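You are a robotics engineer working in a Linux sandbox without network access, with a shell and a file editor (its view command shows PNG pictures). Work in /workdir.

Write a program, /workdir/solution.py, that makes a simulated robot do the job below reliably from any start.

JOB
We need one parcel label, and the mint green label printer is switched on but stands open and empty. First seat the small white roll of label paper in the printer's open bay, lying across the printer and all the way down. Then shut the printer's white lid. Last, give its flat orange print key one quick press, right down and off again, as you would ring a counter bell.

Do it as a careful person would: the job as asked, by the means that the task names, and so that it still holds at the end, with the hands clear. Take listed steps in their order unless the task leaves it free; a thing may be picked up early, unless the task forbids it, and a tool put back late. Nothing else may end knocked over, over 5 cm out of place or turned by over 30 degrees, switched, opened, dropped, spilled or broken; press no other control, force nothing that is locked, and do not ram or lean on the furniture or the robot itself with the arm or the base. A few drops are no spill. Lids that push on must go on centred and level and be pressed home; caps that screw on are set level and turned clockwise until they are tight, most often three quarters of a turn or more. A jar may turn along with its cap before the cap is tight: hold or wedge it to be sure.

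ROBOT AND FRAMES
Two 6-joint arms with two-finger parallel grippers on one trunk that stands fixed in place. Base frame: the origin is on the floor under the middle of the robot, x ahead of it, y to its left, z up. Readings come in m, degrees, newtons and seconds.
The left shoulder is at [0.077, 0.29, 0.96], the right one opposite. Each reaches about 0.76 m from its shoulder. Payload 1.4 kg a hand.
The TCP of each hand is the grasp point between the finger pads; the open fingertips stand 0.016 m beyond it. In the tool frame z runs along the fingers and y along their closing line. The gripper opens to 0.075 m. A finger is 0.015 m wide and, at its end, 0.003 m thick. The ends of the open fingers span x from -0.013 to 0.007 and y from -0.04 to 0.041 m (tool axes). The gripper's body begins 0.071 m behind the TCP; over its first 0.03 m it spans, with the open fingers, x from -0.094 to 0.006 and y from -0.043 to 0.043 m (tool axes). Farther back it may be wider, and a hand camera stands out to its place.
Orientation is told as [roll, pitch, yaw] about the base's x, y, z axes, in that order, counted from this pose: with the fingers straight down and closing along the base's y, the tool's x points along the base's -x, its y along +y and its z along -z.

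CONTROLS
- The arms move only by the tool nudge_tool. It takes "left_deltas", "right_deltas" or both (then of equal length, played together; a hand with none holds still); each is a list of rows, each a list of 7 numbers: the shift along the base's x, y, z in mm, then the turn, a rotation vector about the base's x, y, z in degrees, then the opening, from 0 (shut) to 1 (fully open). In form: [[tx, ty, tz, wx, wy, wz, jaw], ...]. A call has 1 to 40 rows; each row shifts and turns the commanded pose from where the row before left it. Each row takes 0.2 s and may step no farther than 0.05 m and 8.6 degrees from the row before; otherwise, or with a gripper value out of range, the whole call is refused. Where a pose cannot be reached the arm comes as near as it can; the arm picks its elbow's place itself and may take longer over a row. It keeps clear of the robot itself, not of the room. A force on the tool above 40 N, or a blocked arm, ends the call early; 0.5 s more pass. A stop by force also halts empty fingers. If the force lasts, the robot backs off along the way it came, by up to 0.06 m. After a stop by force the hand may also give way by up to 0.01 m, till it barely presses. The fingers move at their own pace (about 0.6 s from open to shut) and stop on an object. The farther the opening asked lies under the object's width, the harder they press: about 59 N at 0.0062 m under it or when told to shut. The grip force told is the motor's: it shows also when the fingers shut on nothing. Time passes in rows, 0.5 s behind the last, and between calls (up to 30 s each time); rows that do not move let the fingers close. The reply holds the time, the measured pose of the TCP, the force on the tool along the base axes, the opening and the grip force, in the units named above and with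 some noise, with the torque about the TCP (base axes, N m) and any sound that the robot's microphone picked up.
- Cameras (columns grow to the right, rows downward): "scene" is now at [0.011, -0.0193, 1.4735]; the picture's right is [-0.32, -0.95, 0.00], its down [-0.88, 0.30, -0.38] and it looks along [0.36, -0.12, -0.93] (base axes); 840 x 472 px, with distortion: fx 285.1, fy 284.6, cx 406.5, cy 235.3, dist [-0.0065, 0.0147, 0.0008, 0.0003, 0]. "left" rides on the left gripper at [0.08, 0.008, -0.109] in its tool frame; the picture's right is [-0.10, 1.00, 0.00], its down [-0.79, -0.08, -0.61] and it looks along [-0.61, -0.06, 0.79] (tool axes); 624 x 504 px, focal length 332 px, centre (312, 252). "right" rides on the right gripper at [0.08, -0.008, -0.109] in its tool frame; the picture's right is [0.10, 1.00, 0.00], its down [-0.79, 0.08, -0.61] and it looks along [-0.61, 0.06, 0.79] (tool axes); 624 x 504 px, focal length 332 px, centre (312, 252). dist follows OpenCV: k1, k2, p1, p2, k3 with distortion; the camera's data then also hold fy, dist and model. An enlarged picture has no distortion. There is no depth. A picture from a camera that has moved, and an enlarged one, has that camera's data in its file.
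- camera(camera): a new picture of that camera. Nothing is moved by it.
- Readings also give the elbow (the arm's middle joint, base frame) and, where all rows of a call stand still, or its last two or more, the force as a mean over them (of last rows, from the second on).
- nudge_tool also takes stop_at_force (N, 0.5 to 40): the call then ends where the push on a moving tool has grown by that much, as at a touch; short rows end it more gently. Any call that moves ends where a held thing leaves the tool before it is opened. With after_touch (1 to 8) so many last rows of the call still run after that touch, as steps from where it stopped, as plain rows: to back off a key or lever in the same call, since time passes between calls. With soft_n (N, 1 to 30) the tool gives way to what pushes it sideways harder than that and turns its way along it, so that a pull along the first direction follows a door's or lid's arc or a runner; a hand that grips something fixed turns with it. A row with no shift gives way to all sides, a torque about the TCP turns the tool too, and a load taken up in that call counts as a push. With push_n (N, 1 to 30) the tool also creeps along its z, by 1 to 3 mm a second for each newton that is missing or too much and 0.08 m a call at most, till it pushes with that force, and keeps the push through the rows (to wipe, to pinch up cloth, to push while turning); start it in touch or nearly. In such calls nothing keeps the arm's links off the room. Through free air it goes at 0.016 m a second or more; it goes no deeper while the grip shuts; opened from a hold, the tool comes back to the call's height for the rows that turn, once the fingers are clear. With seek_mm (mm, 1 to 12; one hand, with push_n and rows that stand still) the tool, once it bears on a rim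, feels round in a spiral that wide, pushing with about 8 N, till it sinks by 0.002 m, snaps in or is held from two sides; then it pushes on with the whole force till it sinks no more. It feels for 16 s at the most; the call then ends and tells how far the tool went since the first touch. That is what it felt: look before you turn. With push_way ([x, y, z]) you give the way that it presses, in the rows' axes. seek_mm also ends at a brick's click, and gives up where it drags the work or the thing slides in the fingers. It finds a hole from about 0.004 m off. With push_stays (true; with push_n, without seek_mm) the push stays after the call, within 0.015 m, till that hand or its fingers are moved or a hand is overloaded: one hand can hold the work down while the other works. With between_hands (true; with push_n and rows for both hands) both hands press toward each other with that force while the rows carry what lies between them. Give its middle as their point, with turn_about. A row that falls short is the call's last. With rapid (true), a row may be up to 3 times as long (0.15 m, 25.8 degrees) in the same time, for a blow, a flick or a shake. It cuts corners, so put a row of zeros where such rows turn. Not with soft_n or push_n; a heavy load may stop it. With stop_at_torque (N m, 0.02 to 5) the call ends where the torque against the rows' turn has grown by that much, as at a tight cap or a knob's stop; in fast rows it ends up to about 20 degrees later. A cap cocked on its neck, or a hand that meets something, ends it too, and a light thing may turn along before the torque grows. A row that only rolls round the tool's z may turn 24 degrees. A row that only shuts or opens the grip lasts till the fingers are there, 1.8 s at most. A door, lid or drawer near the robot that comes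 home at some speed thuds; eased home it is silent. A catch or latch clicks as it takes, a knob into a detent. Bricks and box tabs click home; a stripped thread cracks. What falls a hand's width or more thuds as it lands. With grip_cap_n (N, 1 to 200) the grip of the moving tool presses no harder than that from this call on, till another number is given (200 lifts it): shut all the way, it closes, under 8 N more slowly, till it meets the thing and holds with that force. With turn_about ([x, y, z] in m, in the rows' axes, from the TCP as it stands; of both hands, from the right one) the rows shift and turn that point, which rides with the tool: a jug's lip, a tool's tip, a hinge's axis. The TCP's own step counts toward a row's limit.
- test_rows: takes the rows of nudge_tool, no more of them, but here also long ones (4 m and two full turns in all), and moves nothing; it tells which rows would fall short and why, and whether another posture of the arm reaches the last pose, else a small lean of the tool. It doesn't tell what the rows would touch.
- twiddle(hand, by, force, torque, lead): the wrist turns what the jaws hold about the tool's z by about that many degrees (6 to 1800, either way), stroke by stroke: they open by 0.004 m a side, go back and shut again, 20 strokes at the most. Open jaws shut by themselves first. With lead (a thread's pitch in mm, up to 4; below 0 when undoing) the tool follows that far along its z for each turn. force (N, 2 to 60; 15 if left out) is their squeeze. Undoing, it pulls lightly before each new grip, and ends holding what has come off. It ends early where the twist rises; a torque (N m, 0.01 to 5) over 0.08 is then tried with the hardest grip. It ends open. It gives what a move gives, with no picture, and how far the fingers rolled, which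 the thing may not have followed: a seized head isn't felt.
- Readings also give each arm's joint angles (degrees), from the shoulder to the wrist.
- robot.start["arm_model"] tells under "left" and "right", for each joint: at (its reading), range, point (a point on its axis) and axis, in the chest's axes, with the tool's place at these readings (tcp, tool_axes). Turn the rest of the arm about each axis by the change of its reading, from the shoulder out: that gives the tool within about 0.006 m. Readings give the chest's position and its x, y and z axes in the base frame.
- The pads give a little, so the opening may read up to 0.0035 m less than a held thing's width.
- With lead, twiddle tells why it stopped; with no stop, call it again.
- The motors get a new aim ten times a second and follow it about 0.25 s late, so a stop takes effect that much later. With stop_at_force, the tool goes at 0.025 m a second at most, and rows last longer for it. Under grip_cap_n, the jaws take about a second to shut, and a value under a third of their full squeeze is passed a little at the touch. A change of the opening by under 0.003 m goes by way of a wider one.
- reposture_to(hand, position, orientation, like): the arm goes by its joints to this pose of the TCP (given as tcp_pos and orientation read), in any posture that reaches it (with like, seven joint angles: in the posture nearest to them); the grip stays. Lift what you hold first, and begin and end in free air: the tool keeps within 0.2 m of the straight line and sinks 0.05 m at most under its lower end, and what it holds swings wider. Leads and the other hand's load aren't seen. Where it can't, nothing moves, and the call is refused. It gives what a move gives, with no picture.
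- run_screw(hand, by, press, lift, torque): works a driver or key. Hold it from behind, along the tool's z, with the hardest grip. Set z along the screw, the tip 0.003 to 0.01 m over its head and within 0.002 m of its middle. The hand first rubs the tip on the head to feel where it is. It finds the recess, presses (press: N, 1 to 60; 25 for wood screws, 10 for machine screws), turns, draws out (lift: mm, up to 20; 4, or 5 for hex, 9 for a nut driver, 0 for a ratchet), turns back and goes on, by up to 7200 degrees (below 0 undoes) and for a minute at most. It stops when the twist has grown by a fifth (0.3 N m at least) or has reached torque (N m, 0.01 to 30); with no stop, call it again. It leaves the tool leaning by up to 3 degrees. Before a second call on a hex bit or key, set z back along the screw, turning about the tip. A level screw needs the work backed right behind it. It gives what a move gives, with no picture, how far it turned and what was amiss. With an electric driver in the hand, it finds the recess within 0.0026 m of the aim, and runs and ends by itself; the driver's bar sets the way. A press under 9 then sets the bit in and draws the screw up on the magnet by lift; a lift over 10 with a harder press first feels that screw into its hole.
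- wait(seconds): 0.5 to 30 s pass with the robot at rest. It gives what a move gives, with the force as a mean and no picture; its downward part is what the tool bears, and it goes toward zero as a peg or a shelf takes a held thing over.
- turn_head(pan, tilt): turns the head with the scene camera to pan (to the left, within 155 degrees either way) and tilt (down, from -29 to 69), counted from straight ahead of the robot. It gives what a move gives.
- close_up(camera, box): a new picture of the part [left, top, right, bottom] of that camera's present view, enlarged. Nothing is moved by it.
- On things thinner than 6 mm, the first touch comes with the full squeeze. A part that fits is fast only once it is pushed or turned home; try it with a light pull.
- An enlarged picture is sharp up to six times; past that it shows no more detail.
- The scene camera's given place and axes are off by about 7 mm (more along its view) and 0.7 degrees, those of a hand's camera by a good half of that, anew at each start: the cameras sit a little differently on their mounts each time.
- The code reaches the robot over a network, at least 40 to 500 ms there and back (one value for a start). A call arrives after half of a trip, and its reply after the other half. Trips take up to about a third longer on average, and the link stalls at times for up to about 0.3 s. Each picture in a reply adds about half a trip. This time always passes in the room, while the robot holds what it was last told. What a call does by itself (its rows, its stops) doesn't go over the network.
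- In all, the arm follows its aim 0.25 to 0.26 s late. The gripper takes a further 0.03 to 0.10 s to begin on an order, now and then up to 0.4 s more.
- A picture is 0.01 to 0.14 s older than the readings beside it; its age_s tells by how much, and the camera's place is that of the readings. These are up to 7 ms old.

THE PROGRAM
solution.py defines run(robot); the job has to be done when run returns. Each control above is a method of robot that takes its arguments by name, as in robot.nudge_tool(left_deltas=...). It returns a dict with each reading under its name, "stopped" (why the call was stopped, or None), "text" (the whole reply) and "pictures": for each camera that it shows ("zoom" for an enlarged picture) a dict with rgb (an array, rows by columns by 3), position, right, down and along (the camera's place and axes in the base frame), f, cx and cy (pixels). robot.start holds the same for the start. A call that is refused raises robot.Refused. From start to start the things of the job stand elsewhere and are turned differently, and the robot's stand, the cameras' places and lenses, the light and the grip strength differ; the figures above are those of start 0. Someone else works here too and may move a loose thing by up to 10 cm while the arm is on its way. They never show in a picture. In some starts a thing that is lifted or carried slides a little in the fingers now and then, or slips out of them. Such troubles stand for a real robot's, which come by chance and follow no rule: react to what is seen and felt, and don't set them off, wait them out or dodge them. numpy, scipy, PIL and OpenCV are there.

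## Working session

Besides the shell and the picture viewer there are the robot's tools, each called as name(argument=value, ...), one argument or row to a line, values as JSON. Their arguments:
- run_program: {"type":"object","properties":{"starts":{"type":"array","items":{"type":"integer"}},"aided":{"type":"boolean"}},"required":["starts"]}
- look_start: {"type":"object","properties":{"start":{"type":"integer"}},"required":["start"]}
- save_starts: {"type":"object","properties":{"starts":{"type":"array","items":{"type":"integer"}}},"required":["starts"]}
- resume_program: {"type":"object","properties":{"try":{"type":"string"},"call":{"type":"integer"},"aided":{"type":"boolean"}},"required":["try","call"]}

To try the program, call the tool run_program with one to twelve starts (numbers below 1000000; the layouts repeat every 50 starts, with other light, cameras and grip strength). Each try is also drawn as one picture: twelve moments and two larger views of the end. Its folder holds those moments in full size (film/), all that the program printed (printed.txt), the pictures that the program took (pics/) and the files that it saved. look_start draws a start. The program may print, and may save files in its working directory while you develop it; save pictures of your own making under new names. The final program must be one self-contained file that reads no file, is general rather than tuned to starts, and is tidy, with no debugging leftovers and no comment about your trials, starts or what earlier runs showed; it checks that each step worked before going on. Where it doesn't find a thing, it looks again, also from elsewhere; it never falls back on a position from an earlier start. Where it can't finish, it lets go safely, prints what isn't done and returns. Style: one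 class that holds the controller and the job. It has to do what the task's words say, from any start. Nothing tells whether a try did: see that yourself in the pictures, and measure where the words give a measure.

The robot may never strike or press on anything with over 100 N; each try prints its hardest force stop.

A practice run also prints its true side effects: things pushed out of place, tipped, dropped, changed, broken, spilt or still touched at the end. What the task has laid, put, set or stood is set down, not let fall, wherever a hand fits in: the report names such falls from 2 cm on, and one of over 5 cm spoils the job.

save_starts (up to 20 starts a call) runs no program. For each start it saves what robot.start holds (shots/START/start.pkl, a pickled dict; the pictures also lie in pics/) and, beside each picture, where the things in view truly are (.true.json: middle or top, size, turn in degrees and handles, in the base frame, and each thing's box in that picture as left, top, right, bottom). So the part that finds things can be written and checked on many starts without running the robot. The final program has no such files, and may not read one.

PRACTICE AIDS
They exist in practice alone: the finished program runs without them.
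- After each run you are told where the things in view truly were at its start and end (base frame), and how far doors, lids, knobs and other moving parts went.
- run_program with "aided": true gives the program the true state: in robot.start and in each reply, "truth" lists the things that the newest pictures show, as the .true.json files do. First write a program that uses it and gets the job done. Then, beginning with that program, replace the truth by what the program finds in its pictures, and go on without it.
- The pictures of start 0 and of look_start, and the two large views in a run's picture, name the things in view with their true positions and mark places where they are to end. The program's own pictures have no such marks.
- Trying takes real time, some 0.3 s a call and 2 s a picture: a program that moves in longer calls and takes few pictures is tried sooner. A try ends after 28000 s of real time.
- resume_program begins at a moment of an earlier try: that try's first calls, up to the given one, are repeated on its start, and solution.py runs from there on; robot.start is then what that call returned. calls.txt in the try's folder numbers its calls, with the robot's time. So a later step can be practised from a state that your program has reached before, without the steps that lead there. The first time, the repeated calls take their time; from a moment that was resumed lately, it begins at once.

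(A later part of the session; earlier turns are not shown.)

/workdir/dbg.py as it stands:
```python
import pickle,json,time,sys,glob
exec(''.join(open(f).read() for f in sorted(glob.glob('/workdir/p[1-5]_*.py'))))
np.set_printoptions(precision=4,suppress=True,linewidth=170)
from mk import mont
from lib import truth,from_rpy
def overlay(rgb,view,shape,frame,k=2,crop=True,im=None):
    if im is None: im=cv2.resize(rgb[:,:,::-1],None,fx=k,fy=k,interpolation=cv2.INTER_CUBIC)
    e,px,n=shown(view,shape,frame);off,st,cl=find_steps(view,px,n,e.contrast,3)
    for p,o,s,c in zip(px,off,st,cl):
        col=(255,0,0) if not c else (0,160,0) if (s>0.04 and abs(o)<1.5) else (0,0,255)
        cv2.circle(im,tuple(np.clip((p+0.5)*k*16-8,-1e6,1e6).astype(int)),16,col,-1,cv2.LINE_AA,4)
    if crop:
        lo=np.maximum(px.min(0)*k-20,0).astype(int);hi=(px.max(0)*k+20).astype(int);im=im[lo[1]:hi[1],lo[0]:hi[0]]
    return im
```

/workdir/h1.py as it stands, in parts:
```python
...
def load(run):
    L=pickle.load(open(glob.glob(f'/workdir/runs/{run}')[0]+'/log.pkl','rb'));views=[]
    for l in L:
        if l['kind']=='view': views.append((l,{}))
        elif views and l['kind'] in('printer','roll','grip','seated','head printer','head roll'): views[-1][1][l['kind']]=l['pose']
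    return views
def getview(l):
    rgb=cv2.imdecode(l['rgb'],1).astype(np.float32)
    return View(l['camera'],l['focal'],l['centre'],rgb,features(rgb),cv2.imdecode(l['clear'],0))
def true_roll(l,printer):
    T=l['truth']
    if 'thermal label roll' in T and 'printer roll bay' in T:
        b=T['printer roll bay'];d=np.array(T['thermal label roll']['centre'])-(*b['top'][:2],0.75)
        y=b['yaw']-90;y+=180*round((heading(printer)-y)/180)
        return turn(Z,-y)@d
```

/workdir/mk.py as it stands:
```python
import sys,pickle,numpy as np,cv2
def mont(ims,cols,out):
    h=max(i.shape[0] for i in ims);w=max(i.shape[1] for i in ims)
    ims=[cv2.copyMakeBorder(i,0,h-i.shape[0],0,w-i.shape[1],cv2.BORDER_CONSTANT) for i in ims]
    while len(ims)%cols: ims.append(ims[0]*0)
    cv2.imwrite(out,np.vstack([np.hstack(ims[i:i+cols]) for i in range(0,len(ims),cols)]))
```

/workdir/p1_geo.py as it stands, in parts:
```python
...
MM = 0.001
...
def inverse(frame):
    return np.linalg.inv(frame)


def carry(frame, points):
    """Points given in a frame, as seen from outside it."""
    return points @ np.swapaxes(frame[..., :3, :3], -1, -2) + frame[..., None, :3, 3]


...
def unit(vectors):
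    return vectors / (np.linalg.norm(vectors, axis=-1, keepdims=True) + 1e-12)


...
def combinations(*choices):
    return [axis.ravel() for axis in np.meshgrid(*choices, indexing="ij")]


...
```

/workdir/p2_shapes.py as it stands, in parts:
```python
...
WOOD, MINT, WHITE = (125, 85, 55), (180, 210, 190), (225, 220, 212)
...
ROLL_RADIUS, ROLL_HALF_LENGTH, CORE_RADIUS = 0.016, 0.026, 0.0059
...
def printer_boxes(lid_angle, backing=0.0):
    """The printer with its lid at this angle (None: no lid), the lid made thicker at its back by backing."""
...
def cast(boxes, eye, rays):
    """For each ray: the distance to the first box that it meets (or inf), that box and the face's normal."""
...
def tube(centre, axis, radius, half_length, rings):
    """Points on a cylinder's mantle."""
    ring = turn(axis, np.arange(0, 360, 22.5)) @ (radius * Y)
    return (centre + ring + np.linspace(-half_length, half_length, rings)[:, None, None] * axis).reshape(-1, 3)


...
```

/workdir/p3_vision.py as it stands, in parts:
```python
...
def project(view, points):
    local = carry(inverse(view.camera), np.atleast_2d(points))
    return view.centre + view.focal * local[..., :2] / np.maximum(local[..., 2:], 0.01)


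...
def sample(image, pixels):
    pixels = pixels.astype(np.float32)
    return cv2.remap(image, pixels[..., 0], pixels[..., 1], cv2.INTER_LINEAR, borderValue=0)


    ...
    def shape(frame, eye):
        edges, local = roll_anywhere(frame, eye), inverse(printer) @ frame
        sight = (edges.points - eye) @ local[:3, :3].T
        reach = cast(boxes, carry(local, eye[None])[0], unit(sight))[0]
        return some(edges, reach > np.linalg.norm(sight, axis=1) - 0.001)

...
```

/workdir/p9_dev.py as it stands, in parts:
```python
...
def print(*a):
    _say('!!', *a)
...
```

```bash
cd /workdir; cat p3_vision.py; cat p9_dev.py; cat x3.py; cat mkdev.sh lv.py
```

```text
# ---------------------------------------------------------------- vision

View = namedtuple("View", "camera focal centre rgb features clear")
Edges = namedtuple("Edges", "points across contrast")  # places, directions across, colour steps that way (or zeros)
Fit = namedtuple("Fit", "pose match count")  # match: the share of the expected edges that is really there
WORK_AREA = np.array([(0.15, -0.55, DESK_HEIGHT), (0.82, 0.55, DESK_HEIGHT)])  # as far as the arms reach


def features(rgb):
    """Brightness and two hue channels, whose steps depend little on exposure and colour cast."""
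    red, green, blue = np.moveaxis(np.log(np.asarray(rgb, np.float32) + 12), -1, 0)
    return np.stack([(red + green + blue) / 5, 2 * (green - red), 1.2 * (blue - green)], -1)


def lit(colour, upness):
    return features(np.asarray(colour) * (0.62 + 0.38 * np.clip(upness, 0, 1))[..., None])


def make_view(picture):
    rgb, focal, centre = picture["rgb"], picture["f"], np.array([picture["cx"], picture["cy"]]) - 0.5
    if "dist" in picture:
        lens = np.array([[focal, 0, centre[0]], [0, picture["fy"], centre[1]], [0, 0, 1]])
        plain = np.array([[focal, 0, centre[0]], [0, focal, centre[1]], [0, 0, 1]])
        rgb = cv2.undistort(rgb, lens, np.asarray(picture["dist"], float), None, plain)
    axes = Rotation.from_matrix(np.column_stack([picture["right"], picture["down"], picture["along"]]))
    rgb = cv2.GaussianBlur(rgb.astype(np.float32), (0, 0), 0.7)
    return View(pose(picture["position"], axes.as_matrix()), focal, centre, rgb, features(rgb),
                np.ones(rgb.shape[:2], np.uint8))


def project(view, points):
    local = carry(inverse(view.camera), np.atleast_2d(points))
    return view.centre + view.focal * local[..., :2] / np.maximum(local[..., 2:], 0.01)


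def on_plane(view, pixels, height):
    """Where the pixels' rays meet the level plane at this height."""
    rays = np.column_stack([(pixels - view.centre) / view.focal, np.ones(len(pixels))]) @ view.camera[:3, :3].T
    eye = view.camera[:3, 3]
    return eye + rays * (height - eye[2]) / np.minimum(rays[:, 2:], -0.05)


def masked(view, solids, margin):
    """The view with the convex hulls of these point sets marked as hidden."""
    hidden = np.zeros_like(view.clear)
    for points in solids:
        outline = np.clip(project(view, points), -5000, 5000).round().astype(np.int32)
        cv2.fillConvexPoly(hidden, cv2.convexHull(outline), 1)
    return view._replace(clear=view.clear & (1 - cv2.dilate(hidden, np.ones((2 * margin + 1,) * 2, np.uint8))))


def sample(image, pixels):
    pixels = pixels.astype(np.float32)
    return cv2.remap(image, pixels[..., 0], pixels[..., 1], cv2.INTER_LINEAR, borderValue=0)


def box_edges(boxes, eye, spacing=0.003):
    """Points on the edges of the boxes that show from the eye."""
    parts = []
    for index, (frame, half, radius) in enumerate(zip(boxes.frames, boxes.halves, boxes.radii)):
        for k in range(3):
            i, j = (k + 1) % 3, (k + 2) % 3
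            run = half[k] - radius - 0.001
            count = int(2 * run / spacing + 0.5)
            if count < 1:
                continue
            places = np.outer((2 * np.arange(count) + 1 - count) / count * run, frame[:3, k]) + frame[:3, 3]
            for a, b in ((1, 1), (1, -1), (-1, 1), (-1, -1)):
                first, second = a * frame[:3, i], b * frame[:3, j]
                parts.append(np.hstack([places + first * half[i] + second * half[j],
                                        np.tile(np.r_[frame[:3, k], first, second, index], (count, 1))]))
    table = np.vstack(parts)
    sight = table[:, :3] - eye
    facing = np.stack([(sight * table[:, 6:9]).sum(1) < 0, (sight * table[:, 9:12]).sum(1) < 0])
    table, crease = table[facing.any(0)], facing.all(0)[facing.any(0)]
    points, outward, owner = table[:, :3], table[:, 6:9] + table[:, 9:12], table[:, 12].astype(int)
    across = unit(np.cross(points - eye, table[:, 3:6]))
    across *= np.sign((across * outward).sum(1, keepdims=True) + 1e-9)
    distance = np.linalg.norm(points - eye, axis=1)
    beyond_desk = distance * points[:, 2] > 0.3 * (eye[2] - points[:, 2])
    looks, own, hidden, against_room = [], False, False, False
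    for side in (1, -1):
        reach, box, normal = cast(boxes, eye, unit(points + side * 0.0007 * across - eye))
        met = np.isfinite(reach)
        looks.append(np.where(met[:, None], lit(boxes.colours[box], normal[:, 2]), features(WOOD)))
        own = own | (met & (box == owner))
        hidden = hidden | ((reach < distance - 0.004) & (box != owner))
        against_room = against_room | (beyond_desk & ~met)
    contrast = looks[0] - looks[1]
    rounded = points + boxes.radii[owner, None] * (np.where(crease[:, None], unit(outward), across) - outward)
    telling = (np.linalg.norm(contrast[:, 1:], axis=1) > 0.15) | (contrast[:, 0] < -0.15) | crease
    keep = own & ~hidden & telling & (np.linalg.norm(contrast, axis=1) > 0.15)
    return Edges(rounded[keep], across[keep], (contrast * ~against_room[:, None])[keep])


def roll_edges(eye, up):
    """Points on the outline, the near rim and the core of the roll on the desk, as they show from the eye."""
    angles, radius = np.radians(np.arange(0, 360, 9)), ROLL_RADIUS
    ring = np.outer(np.cos(angles), Y) + np.outer(np.sin(angles), Z)
    front = ring @ eye > radius
    outside, mantle = features(WOOD), lit(WHITE, ring @ up)
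    parts = []
    for end in (1, -1):
        rim = end * ROLL_HALF_LENGTH * X + radius * ring
        across = unit(np.cross(rim - eye, np.cross(X, ring)))
        if end * eye[0] > ROLL_HALF_LENGTH + 0.1 * np.linalg.norm(eye):
            across *= np.sign((across * ring).sum(1, keepdims=True))
            face = lit(WHITE, end * up[0]) - 0.16 * X
            parts.append((rim, across, np.where(front[:, None], mantle, outside) - face))
            core = rim - (radius - CORE_RADIUS) * ring
            parts.append((core[::3], across[::3], np.tile(0.2 * X, (len(core[::3]), 1))))
        else:
            across *= np.sign(end * across[:, :1])
            parts.append((rim[front], across[front], (outside - mantle)[front]))
    toward = unit(eye * (Y + Z))
    lean = radius / max(np.hypot(eye[1], eye[2]), 1.01 * radius)
    line = np.outer(np.linspace(-0.92, 0.92, 20) * ROLL_HALF_LENGTH, X)
    for side in (1, -1):
        normal = lean * toward + side * np.sqrt(1 - lean ** 2) * np.cross(X, toward)
        parts.append((line + radius * normal, np.tile(normal, (len(line), 1)),
                      np.tile(outside - lit(WHITE, normal @ up), (len(line), 1))))
    return Edges(*map(np.vstack, zip(*parts)))


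def some(edges, keep):
    return Edges(*(column[keep] for column in edges))


def printer_shape(lid_angle):
    """A shape gives the edges of a thing at a pose, as they show from an eye in the thing's frame."""
    boxes = printer_boxes(lid_angle)
    return lambda frame, eye: box_edges(boxes, eye)


def roll_on_desk(frame, eye):
    edges = roll_edges(eye, frame[2, :3])
    return some(edges, np.linalg.norm(edges.contrast, axis=1) > 0.15)


def roll_anywhere(frame, eye):
    edges = roll_edges(eye, frame[2, :3])
    return edges._replace(contrast=0 * edges.contrast)


def roll_by_printer(printer, lid_angle):
    boxes = printer_boxes(lid_angle)

    def shape(frame, eye):
        edges, local = roll_anywhere(frame, eye), inverse(printer) @ frame
        sight = (edges.points - eye) @ local[:3, :3].T
        reach = cast(boxes, carry(local, eye[None])[0], unit(sight))[0]
        return some(edges, reach > np.linalg.norm(sight, axis=1) - 0.001)

    return shape


def finger_shape(opening):
    points, ways = [], []
    for side in (1, -1):
        outline = (FINGER_OUTLINE + opening / 2 * Y) * (1, side, 1)
        for a, b in zip(outline, outline[1:]):
            count = max(1, int(np.linalg.norm(b - a) / 0.0015))
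            points += [a + (b - a) * (k + 0.5) / count for k in range(count)]
            ways += [side * (b - a)] * count
    points, contrast = np.array(points), np.tile(features(WOOD) - features(BLACK), (len(points), 1))
    return lambda frame, eye: Edges(points, unit(np.cross(ways, points - eye)), contrast)


def shown(view, shape, frame):
    """The shape's edges for a thing at this pose, with their pixels and normals in the picture."""
    edges = shape(frame, (inverse(frame) @ view.camera)[:3, 3])
    pixels = project(view, carry(frame, edges.points))
    return edges, pixels, unit(project(view, carry(frame, edges.points + 1e-4 * edges.across)) - pixels)


def per_step(contrast):
    """Weights of the features, by which a colour step of this contrast comes to one."""
    return contrast / ((contrast ** 2).sum(1, keepdims=True) + 1e-9)


def find_steps(view, pixels, normals, contrast, span):
    """Along each normal: how far off the expected colour step lies, how strong it is, and whether it can show."""
    offsets = np.arange(-span - 1, span + 2)
    line = pixels[:, None] + offsets[:, None] * normals[:, None]
    steps, clear = np.gradient(sample(view.features, line), axis=1), sample(view.clear, line) > 0
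    slope = np.where(contrast.any(1, keepdims=True), np.einsum("nkc,nc->nk", steps, per_step(contrast)),
                     np.linalg.norm(steps, axis=2) / 0.5)
    slope = slope * (clear & np.roll(clear, 1, 1) & np.roll(clear, -1, 1))
    inner = slope[:, 1:-1]
    peaks = np.where((inner >= slope[:, :-2]) & (inner >= slope[:, 2:]), np.minimum(inner, 0.25), 0)
    best = (peaks * np.exp(-0.5 * (offsets[1:-1] / (0.8 * span)) ** 2)).argmax(1)
    # The logarithm pulls a step toward its dark side, so its exact place comes from the plain colours.
    near = offsets[best + 1, None] + np.arange(-3, 4)
    colours = sample(view.rgb, pixels[:, None] + near[..., None] * normals[:, None])
    rise = np.einsum("nkc,nc->nk", colours[:, 2:] - colours[:, :-2], colours[:, 4] - colours[:, 2])
    row, top = np.arange(len(pixels)), rise[:, 1:-1].argmax(1)
    before, at, after = (rise[row, top + k] for k in range(3))
    shift = np.clip(0.5 * (before - after) / np.minimum(before - 2 * at + after, -1e-6), -0.5, 0.5)
    return near[row, top + 2] + shift, peaks[row, best], clear[:, span - 1:span + 4].all(1)


def refine(view, shape, guess, slack, pivot=None, spans=(10, 6, 4, 3)):
    """Fit a thing's pose to the picture. slack: how far it may shift along and turn about the guess's axes."""
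    pivot = guess[:3, 3] if pivot is None else pivot
    slack, axes = np.asarray(slack, float), guess[:3, :3]

    def moved(change):
        spin = turn(axes @ (change * slack)[3:], 1.0)
        return pose(pivot - spin @ pivot + axes @ (change * slack)[:3], spin) @ guess

    change = np.zeros(6)
    for span in spans:
        edges, pixels, normals = shown(view, shape, moved(change))
        if len(pixels) < 12:
            return Fit(guess, 0.0, 0)
        offset, strength, clear = find_steps(view, pixels, normals, edges.contrast, span)
        found = clear & (strength > 0.04)
        size = np.linalg.norm(edges.contrast, axis=1)
        trust = found * np.minimum(strength / 0.15, 1) * np.where(size > 0, np.minimum(size / 0.5, 1), 1)

        def miss(change):
            return ((project(view, carry(moved(change), edges.points)) - pixels) * normals).sum(1) - offset

        slopes = np.column_stack([(miss(change + 0.01 * step) - miss(change)) * 100 for step in np.eye(6)])
        for scale in (span / 2, span / 3, span / 4, span / 4):
            error = miss(change)
            weight = 0.25 * trust / (1 + (error / scale) ** 2) / max(scale, 1)
            change = change - np.linalg.solve(slopes.T * weight @ slopes + np.eye(6),
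                                              slopes.T @ (weight * error) + change)
    agree = found & (np.abs(miss(change)) < 1.5)
    return Fit(moved(change), agree.sum() / max(clear.sum(), 12), int(agree.sum()))


def best_fit(view, shape, guesses, slack, pivot=None):
    fits = (refine(view, shape, guess, slack, pivot) for guess in guesses)
    return max(fits, key=lambda fit: fit.match * fit.count)


def lid_angle(view, printer):
    def score(angle):
        """Each edge that is there counts for the angle, and each that is missing against it."""
        edges, pixels, normals = shown(view, printer_shape(angle), printer)
        offset, strength, clear = find_steps(view, pixels, normals, edges.contrast, 3)
        return ((strength > 0.04) * np.exp(-0.5 * (offset / 1.2) ** 2) - 0.4)[clear].sum()

    rough = max(np.linspace(0, LID_OPEN, 36), key=score)
    return max(np.clip(rough + np.arange(-2, 3), 0, LID_OPEN), key=score)


def search(view, shape, guess, size, spread, turns, keep=3):
    """The likeliest poses of a thing of this size within spread of the guess, turned on the desk by any of turns."""
    distance = np.linalg.norm(guess[:3, 3] - view.camera[:3, 3])
    blur = max(1.0, 0.018 * size * view.focal / distance)
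    smooth = cv2.GaussianBlur(view.features, (0, 0), blur)
    slopes = np.concatenate([np.gradient(smooth, axis=1), np.gradient(smooth, axis=0)], 2) * 2.5 * blur
    slopes = np.pad(slopes * view.clear[..., None], ((1, 1), (1, 1), (0, 0)))
    span = spread * view.focal / distance
    steps = np.arange(-span, span + 1, max(1.5 * blur, span / 16))
    shifts = np.stack(np.meshgrid(steps, steps), -1).reshape(-1, 2)
    ranked = []
    for angle in turns:
        frame = pose(guess[:3, 3], turn(guess[:3, 2], angle) @ guess[:3, :3])
        edges, pixels, normals = shown(view, shape, frame)
        few = slice(None, None, len(pixels) // 200 + 1)
        expected = per_step(edges.contrast)[few]
        expected = np.hstack([expected * normals[few, :1], expected * normals[few, 1:]]).astype(np.float32)
        at = np.clip(pixels[few] + shifts[:, None] + 1.5, 0, np.array(slopes.shape[1::-1]) - 1).astype(int)
        score = np.clip(np.einsum("snc,nc->sn", slopes[at[..., 1], at[..., 0]], expected), -0.6, 0.6).mean(1)
        centre = project(view, frame[:3, 3]) + shifts[score.argmax()]
        ranked.append((score.max(), pose(on_plane(view, centre, frame[2, 3])[0], frame[:3, :3])))
    return [frame for _, frame in sorted(ranked, key=lambda entry: -entry[0])[:keep]]


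def in_work_area(places):
    return ((places > WORK_AREA[0]) & (places < WORK_AREA[1]))[:, :2].all(1)


def pale_patches(view, height, least, most):
    """Places within reach, nearest first, where something paler than the desk covers least to most square metres."""
    x, y = combinations(np.arange(0.42, 0.8, 0.01), np.arange(-0.3, 0.3, 0.01))
    pixels = project(view, np.column_stack([x, y, np.full(len(x), DESK_HEIGHT)]))[None]
    looks = sample(view.features, pixels)[sample(view.clear, pixels) > 0]
    if not len(looks):
        return []
    desk = np.median(looks, 0)
    pale = (view.features[..., 1] > desk[1] + 0.35) & (view.features[..., 0] > desk[0] + 0.1)
    _, _, stats, centres = cv2.connectedComponentsWithStats(
        cv2.morphologyEx(pale * view.clear, cv2.MORPH_OPEN, np.ones((2, 2), np.uint8)))
    places = on_plane(view, centres[1:], height)
    depths = (places - view.camera[:3, 3]) @ view.camera[:3, 2]
    areas = stats[1:, cv2.CC_STAT_AREA] * (depths / view.focal) ** 2
    fitting = (areas > least) & (areas < most) & in_work_area(places)
    return sorted(places[fitting], key=lambda place: np.linalg.norm(place - WORK_AREA.mean(0)))


def desk_front(view, height):
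    """How far ahead of the robot the desk's front edge runs, as a polynomial in y."""
    x, slant = combinations(np.arange(0.25, 0.55, 0.003), np.arange(-0.15, 0.15, 0.01))
    y = np.linspace(-0.25, 0.25, 60)
    lines = np.stack(np.broadcast_arrays(x[:, None] + np.outer(slant, y), y, height), -1)
    on_desk, beyond = (sample(view.features, project(view, lines + step * X))[..., 0] for step in (0.004, -0.004))
    best = np.percentile(on_desk - beyond, 30, axis=1).argmax()
    return slant[best], x[best]


def free_spots(view, height):
    """Places on bare desk, well away from its front edge."""
    x, y = combinations(np.arange(0.06, 0.32, 0.03), np.arange(-0.3, 0.28, 0.03))
    x = x + np.polyval(desk_front(view, height), y)
    spots = np.column_stack([x, y, np.full(len(x), height)])
    around = spots[:, None] + np.column_stack(combinations(*[np.linspace(-0.045, 0.045, 13)] * 2, [0]))
    looks = sample(cv2.GaussianBlur(view.features, (0, 0), 1), project(view, around))
    odd = np.abs(looks - np.median(looks, (0, 1))).max(1) > (0.4, 0.3, 0.3)
    return spots[~odd.any(1)]


def is_white(view, printer, lid, roll):
    """Whether a roll at this pose in the bay shows as white, where the empty printer would show as mint."""
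    boxes, eye = printer_boxes(lid), (inverse(printer) @ view.camera)[:3, 3]

    def hue(points, colour, unhidden):
        reach, box, _ = cast(boxes, eye, unit(points - eye))
        pixels = project(view, carry(printer, points))[None]
        chosen = (boxes.colours[box] == colour).all(1) & np.isfinite(reach) & (sample(view.clear, pixels)[0] > 0)
        chosen &= reach > unhidden * np.linalg.norm(points - eye, axis=1)
        return np.median(sample(view.features, pixels)[0, chosen, 1]) if chosen.any() else np.nan

    core = carry(inverse(printer) @ roll, tube(np.zeros(3), X, 0.7 * ROLL_RADIUS, 0.8 * ROLL_HALF_LENGTH, 9))
    around = np.column_stack(combinations(np.arange(-60, 160, 3), np.arange(-50, 51, 3), [30])) * MM
    return not hue(core, MINT, True) > hue(around, WHITE, False) + 0.11


def shows_label(view, printer):
    """Whether there is print on the output tray; None if too little of the tray shows to tell."""
    x, y = np.meshgrid(np.arange(122, 146, 0.5), np.arange(-26, 26, 0.5))
    points = np.column_stack([x.ravel(), y.ravel(), np.full(x.size, 5.5)]) * MM
    eye, pixels = (inverse(printer) @ view.camera)[:3, 3], project(view, carry(printer, points)).reshape(*x.shape, 2)
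    unhidden = cast(printer_boxes(0), eye, unit(points - eye))[0] > np.linalg.norm(points - eye, axis=1) - 0.002
    showing = cv2.erode(sample(view.clear, pixels) * unhidden.reshape(x.shape), np.ones((9, 9), np.uint8)) > 0
    brightness = sample(view.rgb, pixels).mean(2)
    paper = cv2.morphologyEx(brightness, cv2.MORPH_CLOSE, np.ones((13, 1), np.uint8))
    if (showing & (brightness < 0.88 * paper)).sum() > 40:
        return True
    return False if showing.mean() > 0.7 else None




import pickle as _pk, time as _tm
np.set_printoptions(precision=1, suppress=True, linewidth=170)
_Base = LabelJob
_LOG = []
_lines = ['']
_truth = {}
def _say(*a):
    _lines.append(' '.join(map(str, a)))
_print = print
def print(*a):
    _say('!!', *a)
_best_fit = best_fit
def best_fit(*a, **k):
    f = _best_fit(*a, **k); _lines[-1] += f' <{f.match:.2f}/{f.count}>'; return f
_inked = shows_label
def shows_label(v, p):
    s = _inked(v, p); _say('INK', s); return s
class _Robot:
    def __init__(s, r): s.r, s.start, s.Refused = r, r.start, r.Refused
    def __getattr__(s, n):
        def call(**k):
            out = getattr(s.r, n)(**k)
            if n in ('camera', 'close_up'):
                t = out.get('truth') or []
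                _truth.clear(); _truth.update({x['name']: x for x in (t['things'] if isinstance(t, dict) else t)})
            return out
        return call
class LabelJob(_Base):
    def follow(self, hand, poses, **o):
        before = self.aim[hand]
        try: super().follow(hand, poses, **o)
        finally:
            r = self.reading; t = self.tool(hand); p = poses[-1]
            _LOG.append(dict(kind='move', hand=hand, start=before, poses=np.array(poses), tool=t, opts=o, reading={k: v for k, v in r.items() if k != 'pictures'}))
            extra = [l[:110] for l in r['text'].split('\n') if not l.startswith(('left_', 'right_', 'chest', 'head', 'time', 'left joints', 'right joints', 'stops so far', 'stopped in'))]
            _say(f"  t{r['time_s']} {hand[0]} n{len(poses)} d", np.round((p[:3, 3] - before[:3, 3]) * 1e3).astype(int), 'Fz', r[hand + '_ft_force'][2], 'op', r[hand + '_opening'], 'e', round(r[hand + '_joint angles'][3]), (r['stopped'] or '')[:90], extra or '')
    def steer(self, hand, poses, *a, **k):
        m = super().steer(hand, poses, *a, **k); _lines[-1] += ' miss ' + str(m * 1e3); return m
    def zoom(self, *a, **k):
        v = super().zoom(*a, **k); self._log(v, 'zoom', None); return v
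    def head_views(self, *a):
        for v in super().head_views(*a):
            self._log(v, 'head', None); yield v
    def _log(self, v, hand, tool):
        _LOG.append(dict(kind='view', hand=hand, camera=v.camera, focal=v.focal, centre=v.centre, rgb=cv2.imencode('.png', v.rgb.round().astype(np.uint8))[1], clear=cv2.imencode('.png', v.clear)[1], tool=tool, grip=self.grip if hand == self.holder else None, lid=self.lid, t=self.reading['time_s'], printer=self.printer, truth=dict(_truth), opening=self.reading.get(hand + '_opening')))
        _say('view', sum(l['kind'] == 'view' for l in _LOG) - 1, hand, round(self.mount_match.get(hand, 0), 2) or '')
    def hand_view(self, hand):
        v = super().hand_view(hand); self._log(v, hand, self.tool(hand)); return v
    def note(self, what, f, show=True, **k):
        _LOG.append(dict(kind=what, pose=f, **k))
        if show: _lines[-1] += f' {what} {f[:3, 3] * 1e3} y{heading(f):.1f} {np.degrees(f[2, :2])}'
    def true_roll(self):
        if 'thermal label roll' in _truth and 'printer roll bay' in _truth:
            b = _truth['printer roll bay']; d = np.array(_truth['thermal label roll']['centre']) - (*b['top'][:2], 0.75)
            y = b['yaw'] - 90; y += 180 * round((heading(self.printer) - y) / 180)
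            return 'true ' + str(turn(Z, -y) @ d * 1e3)
        return ''
    def see_printer(self, hand, *a, **k):
        super().see_printer(hand, *a, **k); f = self.printer; self.note('printer', f)
        if hand != self.holder: _lines[-1] += ' tip ' + str(carry(inverse(f) @ self.tool(hand), FINGERTIP[None])[0] * 1e3)
    def see_roll(self, *a, **k):
        f = super().see_roll(*a, **k); self.note('roll', f); return f
    def see_roll_in_bay(self, *a, **k):
        f = super().see_roll_in_bay(*a, **k)
        if f is not None: self.note('seated', f, False, printer=self.printer); g = inverse(self.printer) @ f; _say('    BAY', g[:3, 3] * 1e3, np.degrees(g[[0, 2], 0]), self.seated, self.true_roll())
        return f
    def see_grip(self, hand, *a, **k):
        r = super().see_grip(hand, *a, **k); self.note('grip', self.grip); _lines[-1] += '' if r else ' UNSEEN'
        f = inverse(self.printer) @ self.tool(hand) @ self.grip; _say('    ROLL', f[:3, 3] * 1e3, np.degrees(f[[0, 2], 0]), self.true_roll()); return r
    def survey(self, *a, **k):
        super().survey(*a, **k); self.note('head printer', self.printer, lid=self.lid); _lines[-1] += f' lid {self.lid}'
    def spot_roll(self, *a, **k):
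        f = super().spot_roll(*a, **k)
        if f is not None: self.note('head roll', f)
        return f
def _wrap(name):
    def f(self, *a, **k):
        _say('==', name, *[x for x in a if isinstance(x, (str, int))]); return getattr(_Base, name)(self, *a, **k)
    setattr(LabelJob, name, f)
for _n in ('pick', 'seat', 'lay_down', 'shut_lid', 'tap_key', 'peer_at'): _wrap(_n)
def run(robot):
    job = LabelJob(_Robot(robot))
    try:
        job.run()
    finally:
        _pk.dump(_LOG, open('log.pkl', 'wb')); open('dev.txt', 'w').write('\n'.join(_lines) + '\n')

_steer0 = LabelJob.steer
def _steer(self, hand, poses, *a, **k):
    if hand == self.holder and not getattr(self, 'dropped', False) and _lines[-1].startswith('== seat'):
        rng = np.random.default_rng(int(abs(self.robot.start['left_tcp_pos'][0]) * 1e6 + self.reading['time_s'] * 10))
        poses = np.concatenate([between(a_, b_, 0.008) for a_, b_ in zip([self.tool(hand)] + list(poses), poses)])
        p = (inverse(self.printer) @ poses @ self.grip)[:, :3, 3]
        ok = np.nonzero((p[:, 0] > -0.09) & (p[:, 0] < 0.18) & (np.abs(p[:, 1]) < 0.075))[0]
        if len(ok):
            i = rng.choice(ok); self.dropped = True
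            _steer0(self, hand, np.concatenate([poses[:i + 1][::-1][::4][::-1]]), *a, **k)
            _say('!! DROP at', p[i] * 1e3)
            self.set_opening(hand, width(self.grip) + 0.004); self.reading = self.robot.wait(seconds=0.5); self.set_opening(hand, 0)
            raise Setback('dropped')
    return _steer0(self, hand, poses, *a, **k)
LabelJob.steer = _steer
_sv = LabelJob.survey
def _survey(self):
    _sv(self)
    if getattr(self, 'dropped', False) and not getattr(self, 'told', False):
        self.told = True; _say('!! LIES', self.true_roll(), round(_truth['thermal label roll']['yaw'] - heading(self.printer)) if 'thermal label roll' in _truth else 'unseen')
LabelJob.survey = _survey
ROUNDS = 10
cd /workdir; cat p[1-6]_*.py p9_dev.py $1 > solution.py; python3 -c "import ast;ast.parse(open('solution.py').read())"
# usage: lv.py run [view indices] -> v/lv.png
from dbg import *
run=glob.glob(f'/workdir/runs/{sys.argv[1]}*')[0]
L=pickle.load(open(run+'/log.pkl','rb'))
views=[]
for l in L:
    if l['kind']=='view': views.append((l,[]))
    elif views and l['kind'] in('printer','roll','grip','seated','head printer','head roll'): views[-1][1].append(l)
def getview(l):
    rgb=cv2.imdecode(l['rgb'],1).astype(np.float32)
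    return View(l['camera'],l['focal'],l['centre'],rgb,features(rgb),cv2.imdecode(l['clear'],0))
if __name__=='__main__':
    idx=[int(a) for a in sys.argv[2].split(',')] if len(sys.argv)>2 else range(len(views))
    k=float(sys.argv[3]) if len(sys.argv)>3 else 1
    ims=[]
    for i in idx:
        l,fs=views[i];v=getview(l);rgb=v.rgb.astype(np.uint8)
        im=cv2.resize(rgb[:,:,::-1],None,fx=k,fy=k,interpolation=cv2.INTER_CUBIC)
        for f in fs:
            if f['kind'].endswith('printer'): overlay(rgb,v,printer_shape(f.get('lid',l['lid'])),f['pose'],k,False,im)
            if f['kind'] in('roll','head roll'): overlay(rgb,v,roll_on_desk,f['pose'],k,False,im)
            if f['kind']=='seated': overlay(rgb,v,roll_by_printer(f['printer'],l['lid']),f['pose'],k,False,im)
            if f['kind']=='grip': overlay(rgb,v._replace(clear=np.ones_like(v.clear)),roll_anywhere,l['tool']@f['pose'],k,False,im)
        cv2.putText(im,str(i),(5,20),0,0.7,(0,255,255),2);ims.append(im)
    mont(ims,min(3,len(ims)) if k<=1 else min(2,len(ims)),'/workdir/v/lv.png')
```

```bash
cd /workdir; python3 lv.py 037_start104 9,10 1 && cp v/lv.png v/a104.png; python3 lv.py 037_start106 9,10 1 && cp v/lv.png v/a106.png; python3 lv.py 037_start112 8,9 1 && cp v/lv.png v/a112.png; python3 -c "
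import cv2,numpy as np
ims=[cv2.imread(f'/workdir/v/a{k}.png') for k in (104,106,112)]
w=max(i.shape[1] for i in ims)
cv2.imwrite('/workdir/v/lv.png',np.vstack([np.pad(i,((0,0),(0,w-i.shape[1]),(0,0))) for i in ims]))
"
```

```text
(no output)
```

View /workdir/v/lv.png

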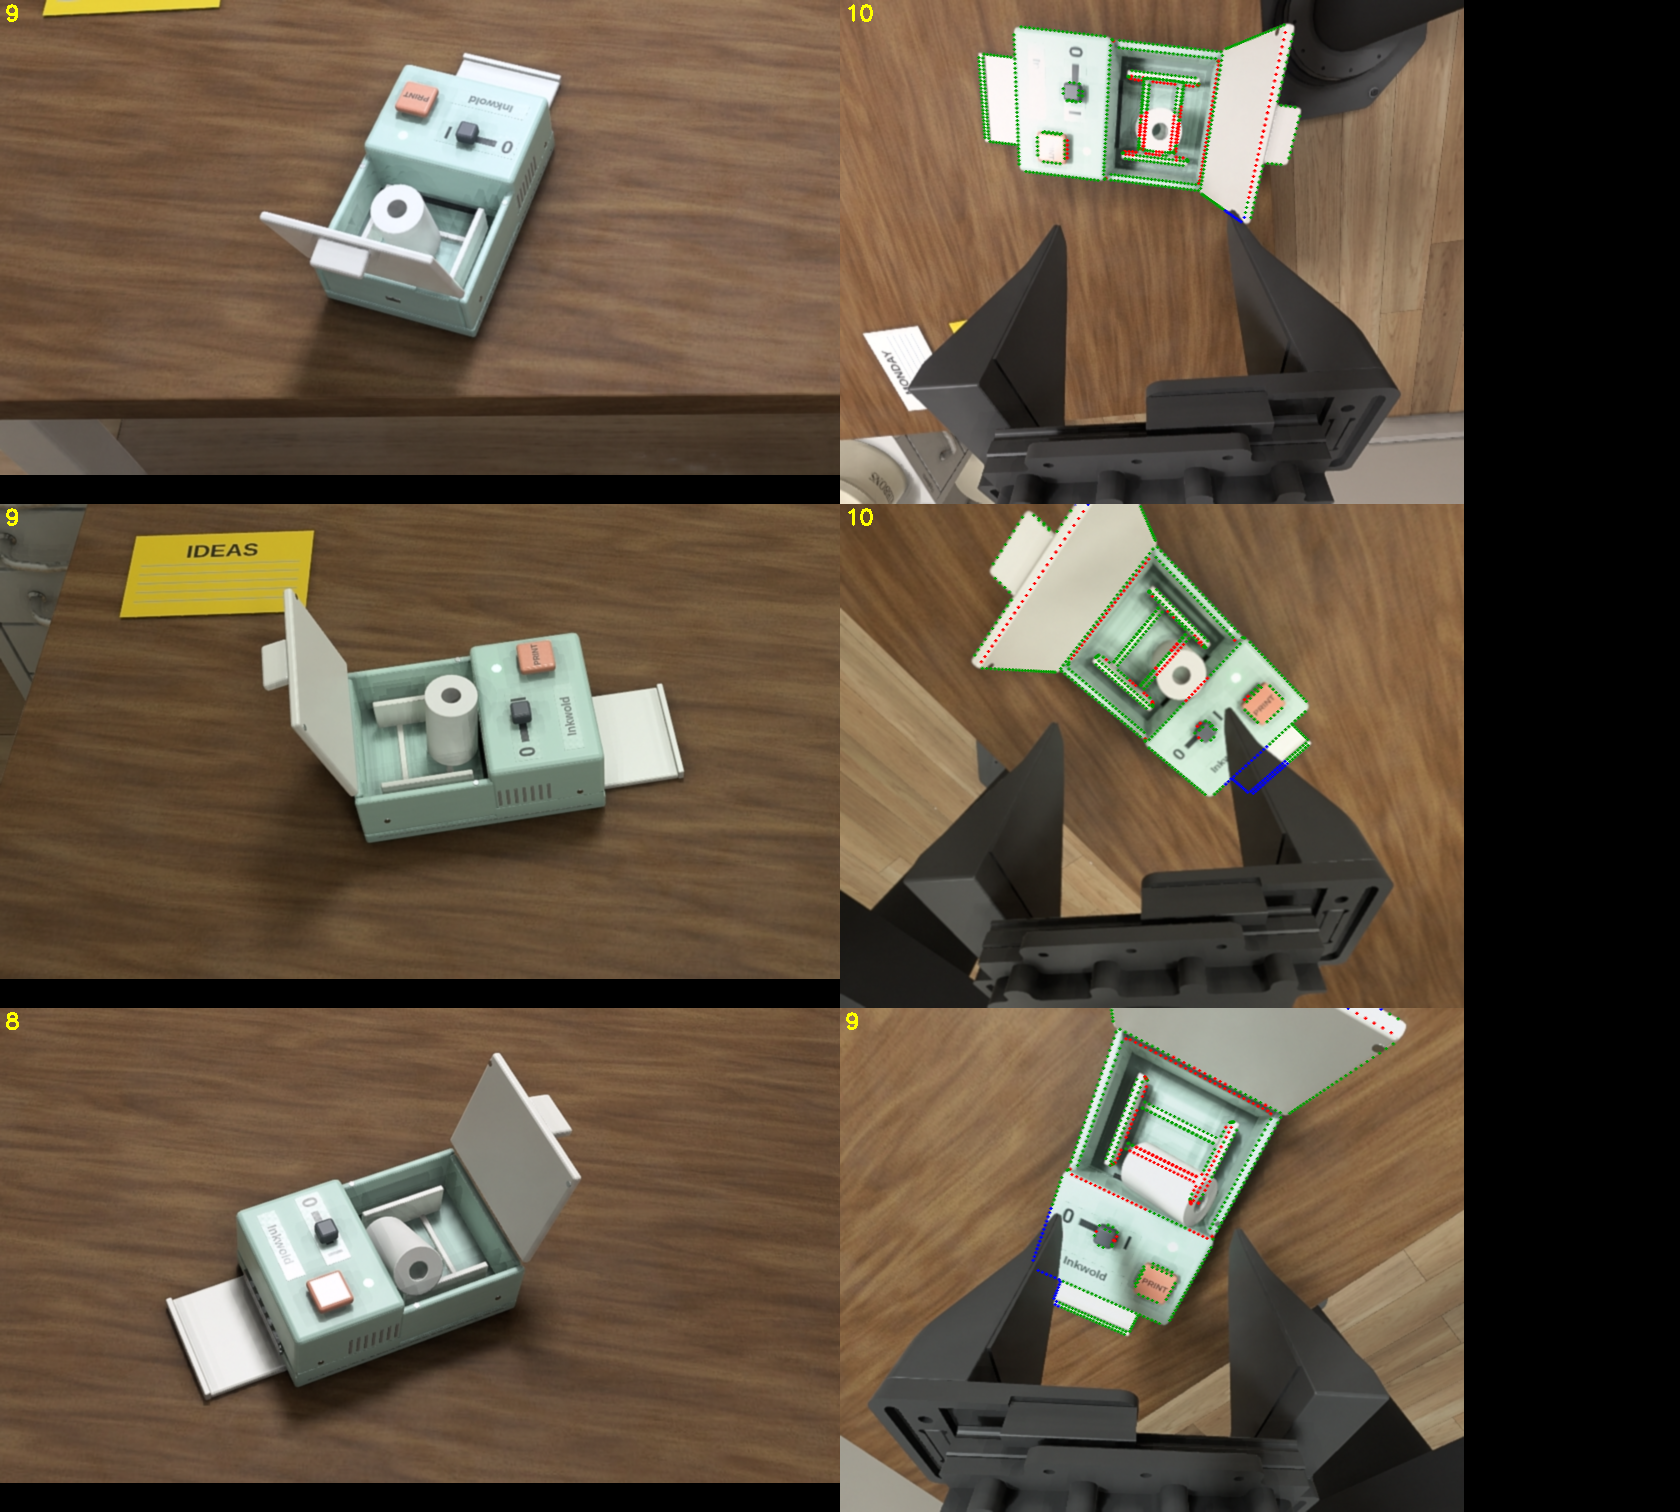

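```bash
cd /workdir; cat h1.py dbg.py; ls runs | sed 's/_.*//' | sort | uniq -c | tr '\n' ' '; cat rep.py; grep -h -B1 "BAY" runs/03[2-7]*/dev.txt | grep -o "<[0-9./]*>$\|BAY.*" | paste - - | awk '{print}' | cut -c1-120 | sort | head -100
```

```text
from dbg import *
def load(run):
    L=pickle.load(open(glob.glob(f'/workdir/runs/{run}')[0]+'/log.pkl','rb'));views=[]
    for l in L:
        if l['kind']=='view': views.append((l,{}))
        elif views and l['kind'] in('printer','roll','grip','seated','head printer','head roll'): views[-1][1][l['kind']]=l['pose']
    return views
def getview(l):
    rgb=cv2.imdecode(l['rgb'],1).astype(np.float32)
    return View(l['camera'],l['focal'],l['centre'],rgb,features(rgb),cv2.imdecode(l['clear'],0))
def true_roll(l,printer):
    T=l['truth']
    if 'thermal label roll' in T and 'printer roll bay' in T:
        b=T['printer roll bay'];d=np.array(T['thermal label roll']['centre'])-(*b['top'][:2],0.75)
        y=b['yaw']-90;y+=180*round((heading(printer)-y)/180)
        return turn(Z,-y)@d
import pickle,json,time,sys,glob
exec(''.join(open(f).read() for f in sorted(glob.glob('/workdir/p[1-5]_*.py'))))
np.set_printoptions(precision=4,suppress=True,linewidth=170)
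from mk import mont
from lib import truth,from_rpy
def overlay(rgb,view,shape,frame,k=2,crop=True,im=None):
    if im is None: im=cv2.resize(rgb[:,:,::-1],None,fx=k,fy=k,interpolation=cv2.INTER_CUBIC)
    e,px,n=shown(view,shape,frame);off,st,cl=find_steps(view,px,n,e.contrast,3)
    for p,o,s,c in zip(px,off,st,cl):
        col=(255,0,0) if not c else (0,160,0) if (s>0.04 and abs(o)<1.5) else (0,0,255)
        cv2.circle(im,tuple(np.clip((p+0.5)*k*16-8,-1e6,1e6).astype(int)),16,col,-1,cv2.LINE_AA,4)
    if crop:
        lo=np.maximum(px.min(0)*k-20,0).astype(int);hi=(px.max(0)*k+20).astype(int);im=im[lo[1]:hi[1],lo[0]:hi[0]]
    return im
      1 002       1 004       1 005       1 006       1 007       1 008       4 009       1 010       1 011       3 012       1 013       1 014       1 015       1 016       4 017       4 018       1 019       3 020       4 021       1 022       1 023       4 024       1 025       6 026      12 027       4 028       8 029       8 030       9 031      10 032       1 033       8 034       8 035      12 036      12 037 # usage: rep.py run  -> one-line digest per try
import sys,glob,re
for r in sorted(glob.glob(f'/workdir/runs/{sys.argv[1]}*'),key=lambda r:int(r.split('start')[1])):
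    try: L=open(r+'/dev.txt').read().split('\n')
    except Exception: print(r,'no dev.txt'); continue
    out=[]
    for l in L:
        if l.startswith('=='): out.append(l[3:].replace('right','R').replace('left','L').replace(' ',''))
        if l.startswith('!!'): out.append('['+l[3:].replace('Setback: ','')+']')
        if l.startswith('INK'): out.append(l)
        if 'BAY' in l: out.append(re.sub(r' +',' ',l.strip()))
        if 'UNSEEN' in l: out.append('UNSEEN')
        m=re.search(r"heard: ([^']*)",l)
        if m: out.append('<'+m.group(1)+'>')
        if 'stopped in' in l: out.append('STOP('+('force' if 'force on' in l else 'left' if 'left the' in l else 'other')+')')
        if 'out of reach' in l and not l.startswith('!!'): out.append('REACH')
    t=[l for l in L if l.startswith('  t')]
    print(r.split('start')[1],t[-1].split()[0] if t else '',' '.join(out))
<0.71/59>	BAY [-2.1 -0.3 29.4] [-0.1 -0.4] True true [-1.5  1.6 28. ]
<0.73/57>	BAY [-0.8 -3.  27.9] [-0.6 -2.3] True true [ 0.8  7.6 40. ]
<0.77/73>	BAY [-1.7  1.  31.5] [-1.1 -0.6] True true [-1.3  2.7 28. ]
<0.78/56>	BAY [-1.6 -1.8 28.8] [-0.1  5.8] True true [-1.4 -0.2 28. ]
<0.78/57>	BAY [ 0.9  0.8 28. ] [-4.3 -4.4] True 
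<0.84/95>	BAY [-21.3   0.4  30.5] [-2.8 -4.2] False true [-21.1   1.4  30. ]
<0.85/60>	BAY [-0.7  0.5 29.2] [-0.4 -3.1] True true [-0.6  0.8 28. ]
<0.85/68>	BAY [-0.3 -2.2 27.7] [ 0.9 -0.1] True true [ 0.  -2.2 28. ]
<0.85/96>	BAY [-21.3   0.3  30.5] [-2.9 -4.2] False true [-21.1   1.4  30. ]
<0.86/62>	BAY [-0.5  0.3 28.7] [0.6 0.7] True true [-0.6 -0.8 28. ]
<0.86/96>	BAY [-21.2   0.3  30.6] [-2.9 -4.3] False true [-21.1   1.4  30. ]
<0.86/97>	BAY [-21.3   0.3  30.6] [-2.9 -4.3] False true [-21.1   1.4  30. ]
<0.87/39>	BAY [-0.7  0.4 27.9] [ 0.2 -0.5] True 
<0.87/68>	BAY [ 0.3  2.4 27.1] [0.2 0.1] True true [ 0.2  1.  28. ]
<0.87/96>	BAY [-21.2   0.3  30.6] [-2.9 -4.3] False true [-21.1   1.4  30. ]
<0.87/97>	BAY [-21.2   0.3  30.6] [-2.9 -4.3] False true [-21.1   1.4  30. ]
<0.89/62>	BAY [-1.3 -2.  28.5] [-0.6  0.1] True true [-0.8 -0.6 28. ]
<0.89/71>	BAY [ 1.8  1.1 27.1] [0.5 0.4] True true [ 1.9 -0.7 28. ]
<0.89/75>	BAY [ 1.7 -2.9 27.7] [-0.1 -0. ] True true [ 1.3 -2.5 28. ]
<0.89/90>	BAY [ 0.2 -9.8 41.9] [ -1.8 -35.9] False 
<0.90/102>	BAY [-0.  -9.9 41.6] [ -1.4 -37.1] False 
<0.90/70>	BAY [-0.7  1.  27.8] [0.3 0.4] True true [-1.   1.7 28. ]
<0.90/70>	BAY [-1.1 -0.1 29.1] [-0.3 -0.1] True true [-1.9  1.2 28. ]
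<0.90/70>	BAY [-1.8  1.6 27.9] [-0.1  0.9] True true [-0.9  1.8 28. ]
<0.90/71>	BAY [-0.7 -0.7 27.3] [ 0.2 -0.6] True true [ 0.  0. 28.]
<0.90/71>	BAY [-2.3 -0.9 27.8] [-0.2 -0.2] True true [-2.2 -0.1 28. ]
<0.91/81>	BAY [ 1.7 -1.3 27.7] [-0.1 -0.2] True true [ 2.2 -0.2 28. ]
<0.92/66>	BAY [-0.2  0.5 27.6] [ 0.4 -0.3] True true [ 0.  0. 28.]
<0.92/70>	BAY [-0.2 -0.1 28.6] [-1.2 -2.3] True true [-0.6  0.8 28. ]
<0.92/73>	BAY [ 1.3  3.1 27.8] [-0.2 -0.2] True true [ 1.1  2.6 28. ]
<0.92/77>	BAY [ 0.4  0.8 28.1] [0.1 1. ] True true [ 0.2  1.4 28. ]
<0.93/67>	BAY [ 0.2  0.5 27.4] [-0.1 -0.6] True true [ 0.6  0.8 28. ]
<0.93/76>	BAY [-1.4 -2.1 28.8] [ 0.2 -0.2] True true [-0.5 -1.9 28. ]
<0.93/78>	BAY [ 0.9  0.3 28. ] [0.  0.2] True true [ 0.  0. 28.]
<0.93/78>	BAY [-1.9 -0.3 28.3] [-0.2  0.2] True true [-1.3 -0.6 28. ]
<0.93/99>	BAY [ 0.5 -9.6 41.4] [ -1.6 -37. ] False 
<0.94/63>	BAY [-0.7 -1.5 28. ] [0.6 1. ] True true [-0.1 -2.2 28. ]
<0.94/66>	BAY [ 0.2  0.8 27.9] [-0.4  0.2] True true [ 0.4  0.9 28. ]
<0.94/67>	BAY [-0.1 -0.4 27.6] [ 0.8 -0.1] True true [-0.2 -1.  28. ]
<0.94/75>	BAY [-0.3  0.8 27.9] [-0.1 -0.2] True true [-0.3  1.4 28. ]
<0.94/75>	BAY [-1.1 -0.8 28.8] [0.5 0.5] True true [ 0.  0. 28.]
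<0.95/69>	BAY [-1.1 -0.8 27.8] [-1.   0.2] True true [-1.4 -0.3 28. ]
<0.95/73>	BAY [-1.1  1.2 28.4] [-0.2  0.4] True true [-0.6  1.3 28. ]
<0.95/79>	BAY [ 0.2  0.3 28.1] [0.2 0.6] True true [ 1.   0.3 28. ]
<0.96/67>	BAY [-0.5  0.9 27.8] [0.2 0.3] True true [ 0.1  1.  28. ]
<0.97/69>	BAY [-1.5  0.2 27.9] [ 0.1 -0.8] True true [-1.4  0.1 28. ]
<1.00/43>	BAY [-1.7 -1.1 27.9] [-0.8 -0.4] True true [-1.5 -1.3 28. ]
<1.00/52>	BAY [ 1.7 -2.1 28. ] [ 0.  -0.1] True true [ 1.8 -2.6 28. ]
```

```bash
cd /workdir; cat > m1.py <<'EOF'
from h1 import *
import os
def hues(view, printer, lid, roll):
    boxes, eye = printer_boxes(lid), (inverse(printer) @ view.camera)[:3, 3]
    def hue(points, colour, unhidden):
        reach, box, _ = cast(boxes, eye, unit(points - eye))
        pixels = project(view, carry(printer, points))[None]
        chosen = (boxes.colours[box] == colour).all(1) & np.isfinite(reach) & (sample(view.clear, pixels)[0] > 0)
        chosen &= reach > unhidden * np.linalg.norm(points - eye, axis=1)
        return sample(view.features, pixels)[0, chosen, 1]
    core = carry(inverse(printer) @ roll, tube(np.zeros(3), X, 0.7 * ROLL_RADIUS, 0.8 * ROLL_HALF_LENGTH, 9))
    around = np.column_stack(combinations(np.arange(-60, 160, 3), np.arange(-50, 51, 3), [30])) * MM
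    return hue(core, MINT, True), np.median(hue(around, WHITE, False))
out=[]
for r in sorted(glob.glob('/workdir/runs/0[23][0-9]_*')):
    if int(os.path.basename(r)[:3])<27 or not os.path.exists(r+'/log.pkl'): continue
    L=pickle.load(open(r+'/log.pkl','rb'));l=None;n=-1;seen=0
    for e in L:
        if e['kind']=='view': l=e;n+=1
        if e['kind']=='seated' and seen<3:
            seen+=1
            v=getview(l);g=inverse(e['printer'])@e['pose'];h,w=hues(v,e['printer'],l['lid'],e['pose'])
            t=true_roll(l,e['printer'])
            out.append((np.percentile(h-w,85) if len(h) else 9,os.path.basename(r),n,l['hand'],len(h),np.round(np.percentile(h-w,(50,75,85,95)),2) if len(h) else None,np.round(g[:3,3]*1e3),None if t is None else np.round(t*1e3)))
out.sort(key=lambda o:o[0])
print(len(out))
for o in out[:3]+out[-22:]: print(*o[1:])
EOF
python3 m1.py
```

```text
91
037_start107 9 right 83 [-0.08 -0.07 -0.06 -0.05] [  1. -10.  41.] None
031_start35 10 right 46 [-0.08 -0.06 -0.05 -0.04] [ 0.  1. 28.] [ 1.  1. 28.]
032_start72 30 left 58 [-0.06 -0.04 -0.03 -0.02] [-2.  0. 28.] [-1.  0. 28.]
036_start53 22 left 57 [-0.01  0.05  0.06  0.07] [-0.  1. 28.] [ 0.  0. 28.]
037_start123 28 zoom 144 [0.01 0.05 0.06 0.08] [-21.   0.  31.] [-21.   1.  30.]
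037_start123 31 zoom 144 [0.01 0.05 0.06 0.08] [-21.   0.  31.] [-21.   1.  30.]
027_start28 16 right 67 [0.   0.05 0.06 0.07] [-2. -1. 27.] [-2. -2. 28.]
030_start19 11 right 56 [-0.    0.04  0.06  0.08] [-1.  1. 27.] [-1. -1. 28.]
037_start123 25 zoom 144 [0.01 0.05 0.07 0.08] [-21.   0.  31.] [-21.   1.  30.]
028_start9 74 left 125 [0.   0.04 0.07 0.08] [-2. -0. 29.] [-2.  1. 28.]
027_start22 18 left 47 [0.03 0.06 0.07 0.08] [-1. -0. 28.] [-1. -1. 28.]
029_start14 11 right 66 [-0.01  0.06  0.07  0.08] [-2. -2. 28.] [-2. -3. 28.]
029_start12 10 right 95 [-0.02  0.05  0.07  0.1 ] [-2.  1. 28.] [-1.  3. 28.]
029_start33 18 zoom 96 [0.06 0.07 0.08 0.09] [-0.  0. 28.] None
036_start51 16 right 70 [-0.03  0.03  0.08  0.1 ] [-2. -1. 28.] [-2. -0. 28.]
037_start131 18 right 53 [0.05 0.08 0.08 0.1 ] [ 1.  3. 28.] [ 1.  3. 28.]
027_start26 17 left 50 [0.   0.07 0.08 0.09] [-2. -1. 28.] [-1. -0. 28.]
027_start9 15 right 144 [0.   0.06 0.09 0.1 ] [-22.  -1.  30.] [-22.  -1.  30.]
037_start128 16 right 31 [0.08 0.09 0.1  0.1 ] [ 0.  1. 28.] [ 0.  1. 28.]
027_start9 19 right 144 [0.01 0.07 0.1  0.11] [-22.  -1.  30.] [-22.  -1.  30.]
030_start17 10 left 126 [-0.    0.07  0.1   0.12] [-0. -2. 28.] [-1. -2. 28.]
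029_start9 14 zoom 99 [0.   0.1  0.12 0.14] [-3. -0. 29.] None
031_start34 14 zoom 52 [0.11 0.11 0.12 0.12] [ 0. -1. 28.] None
032_start78 11 right 46 [0.1  0.12 0.13 0.14] [-1.  1. 28.] [-1.  1. 28.]
037_start104 10 left 140 [0.06 0.25 0.27 0.29] [-1. -3. 28.] [ 1.  8. 40.]
```

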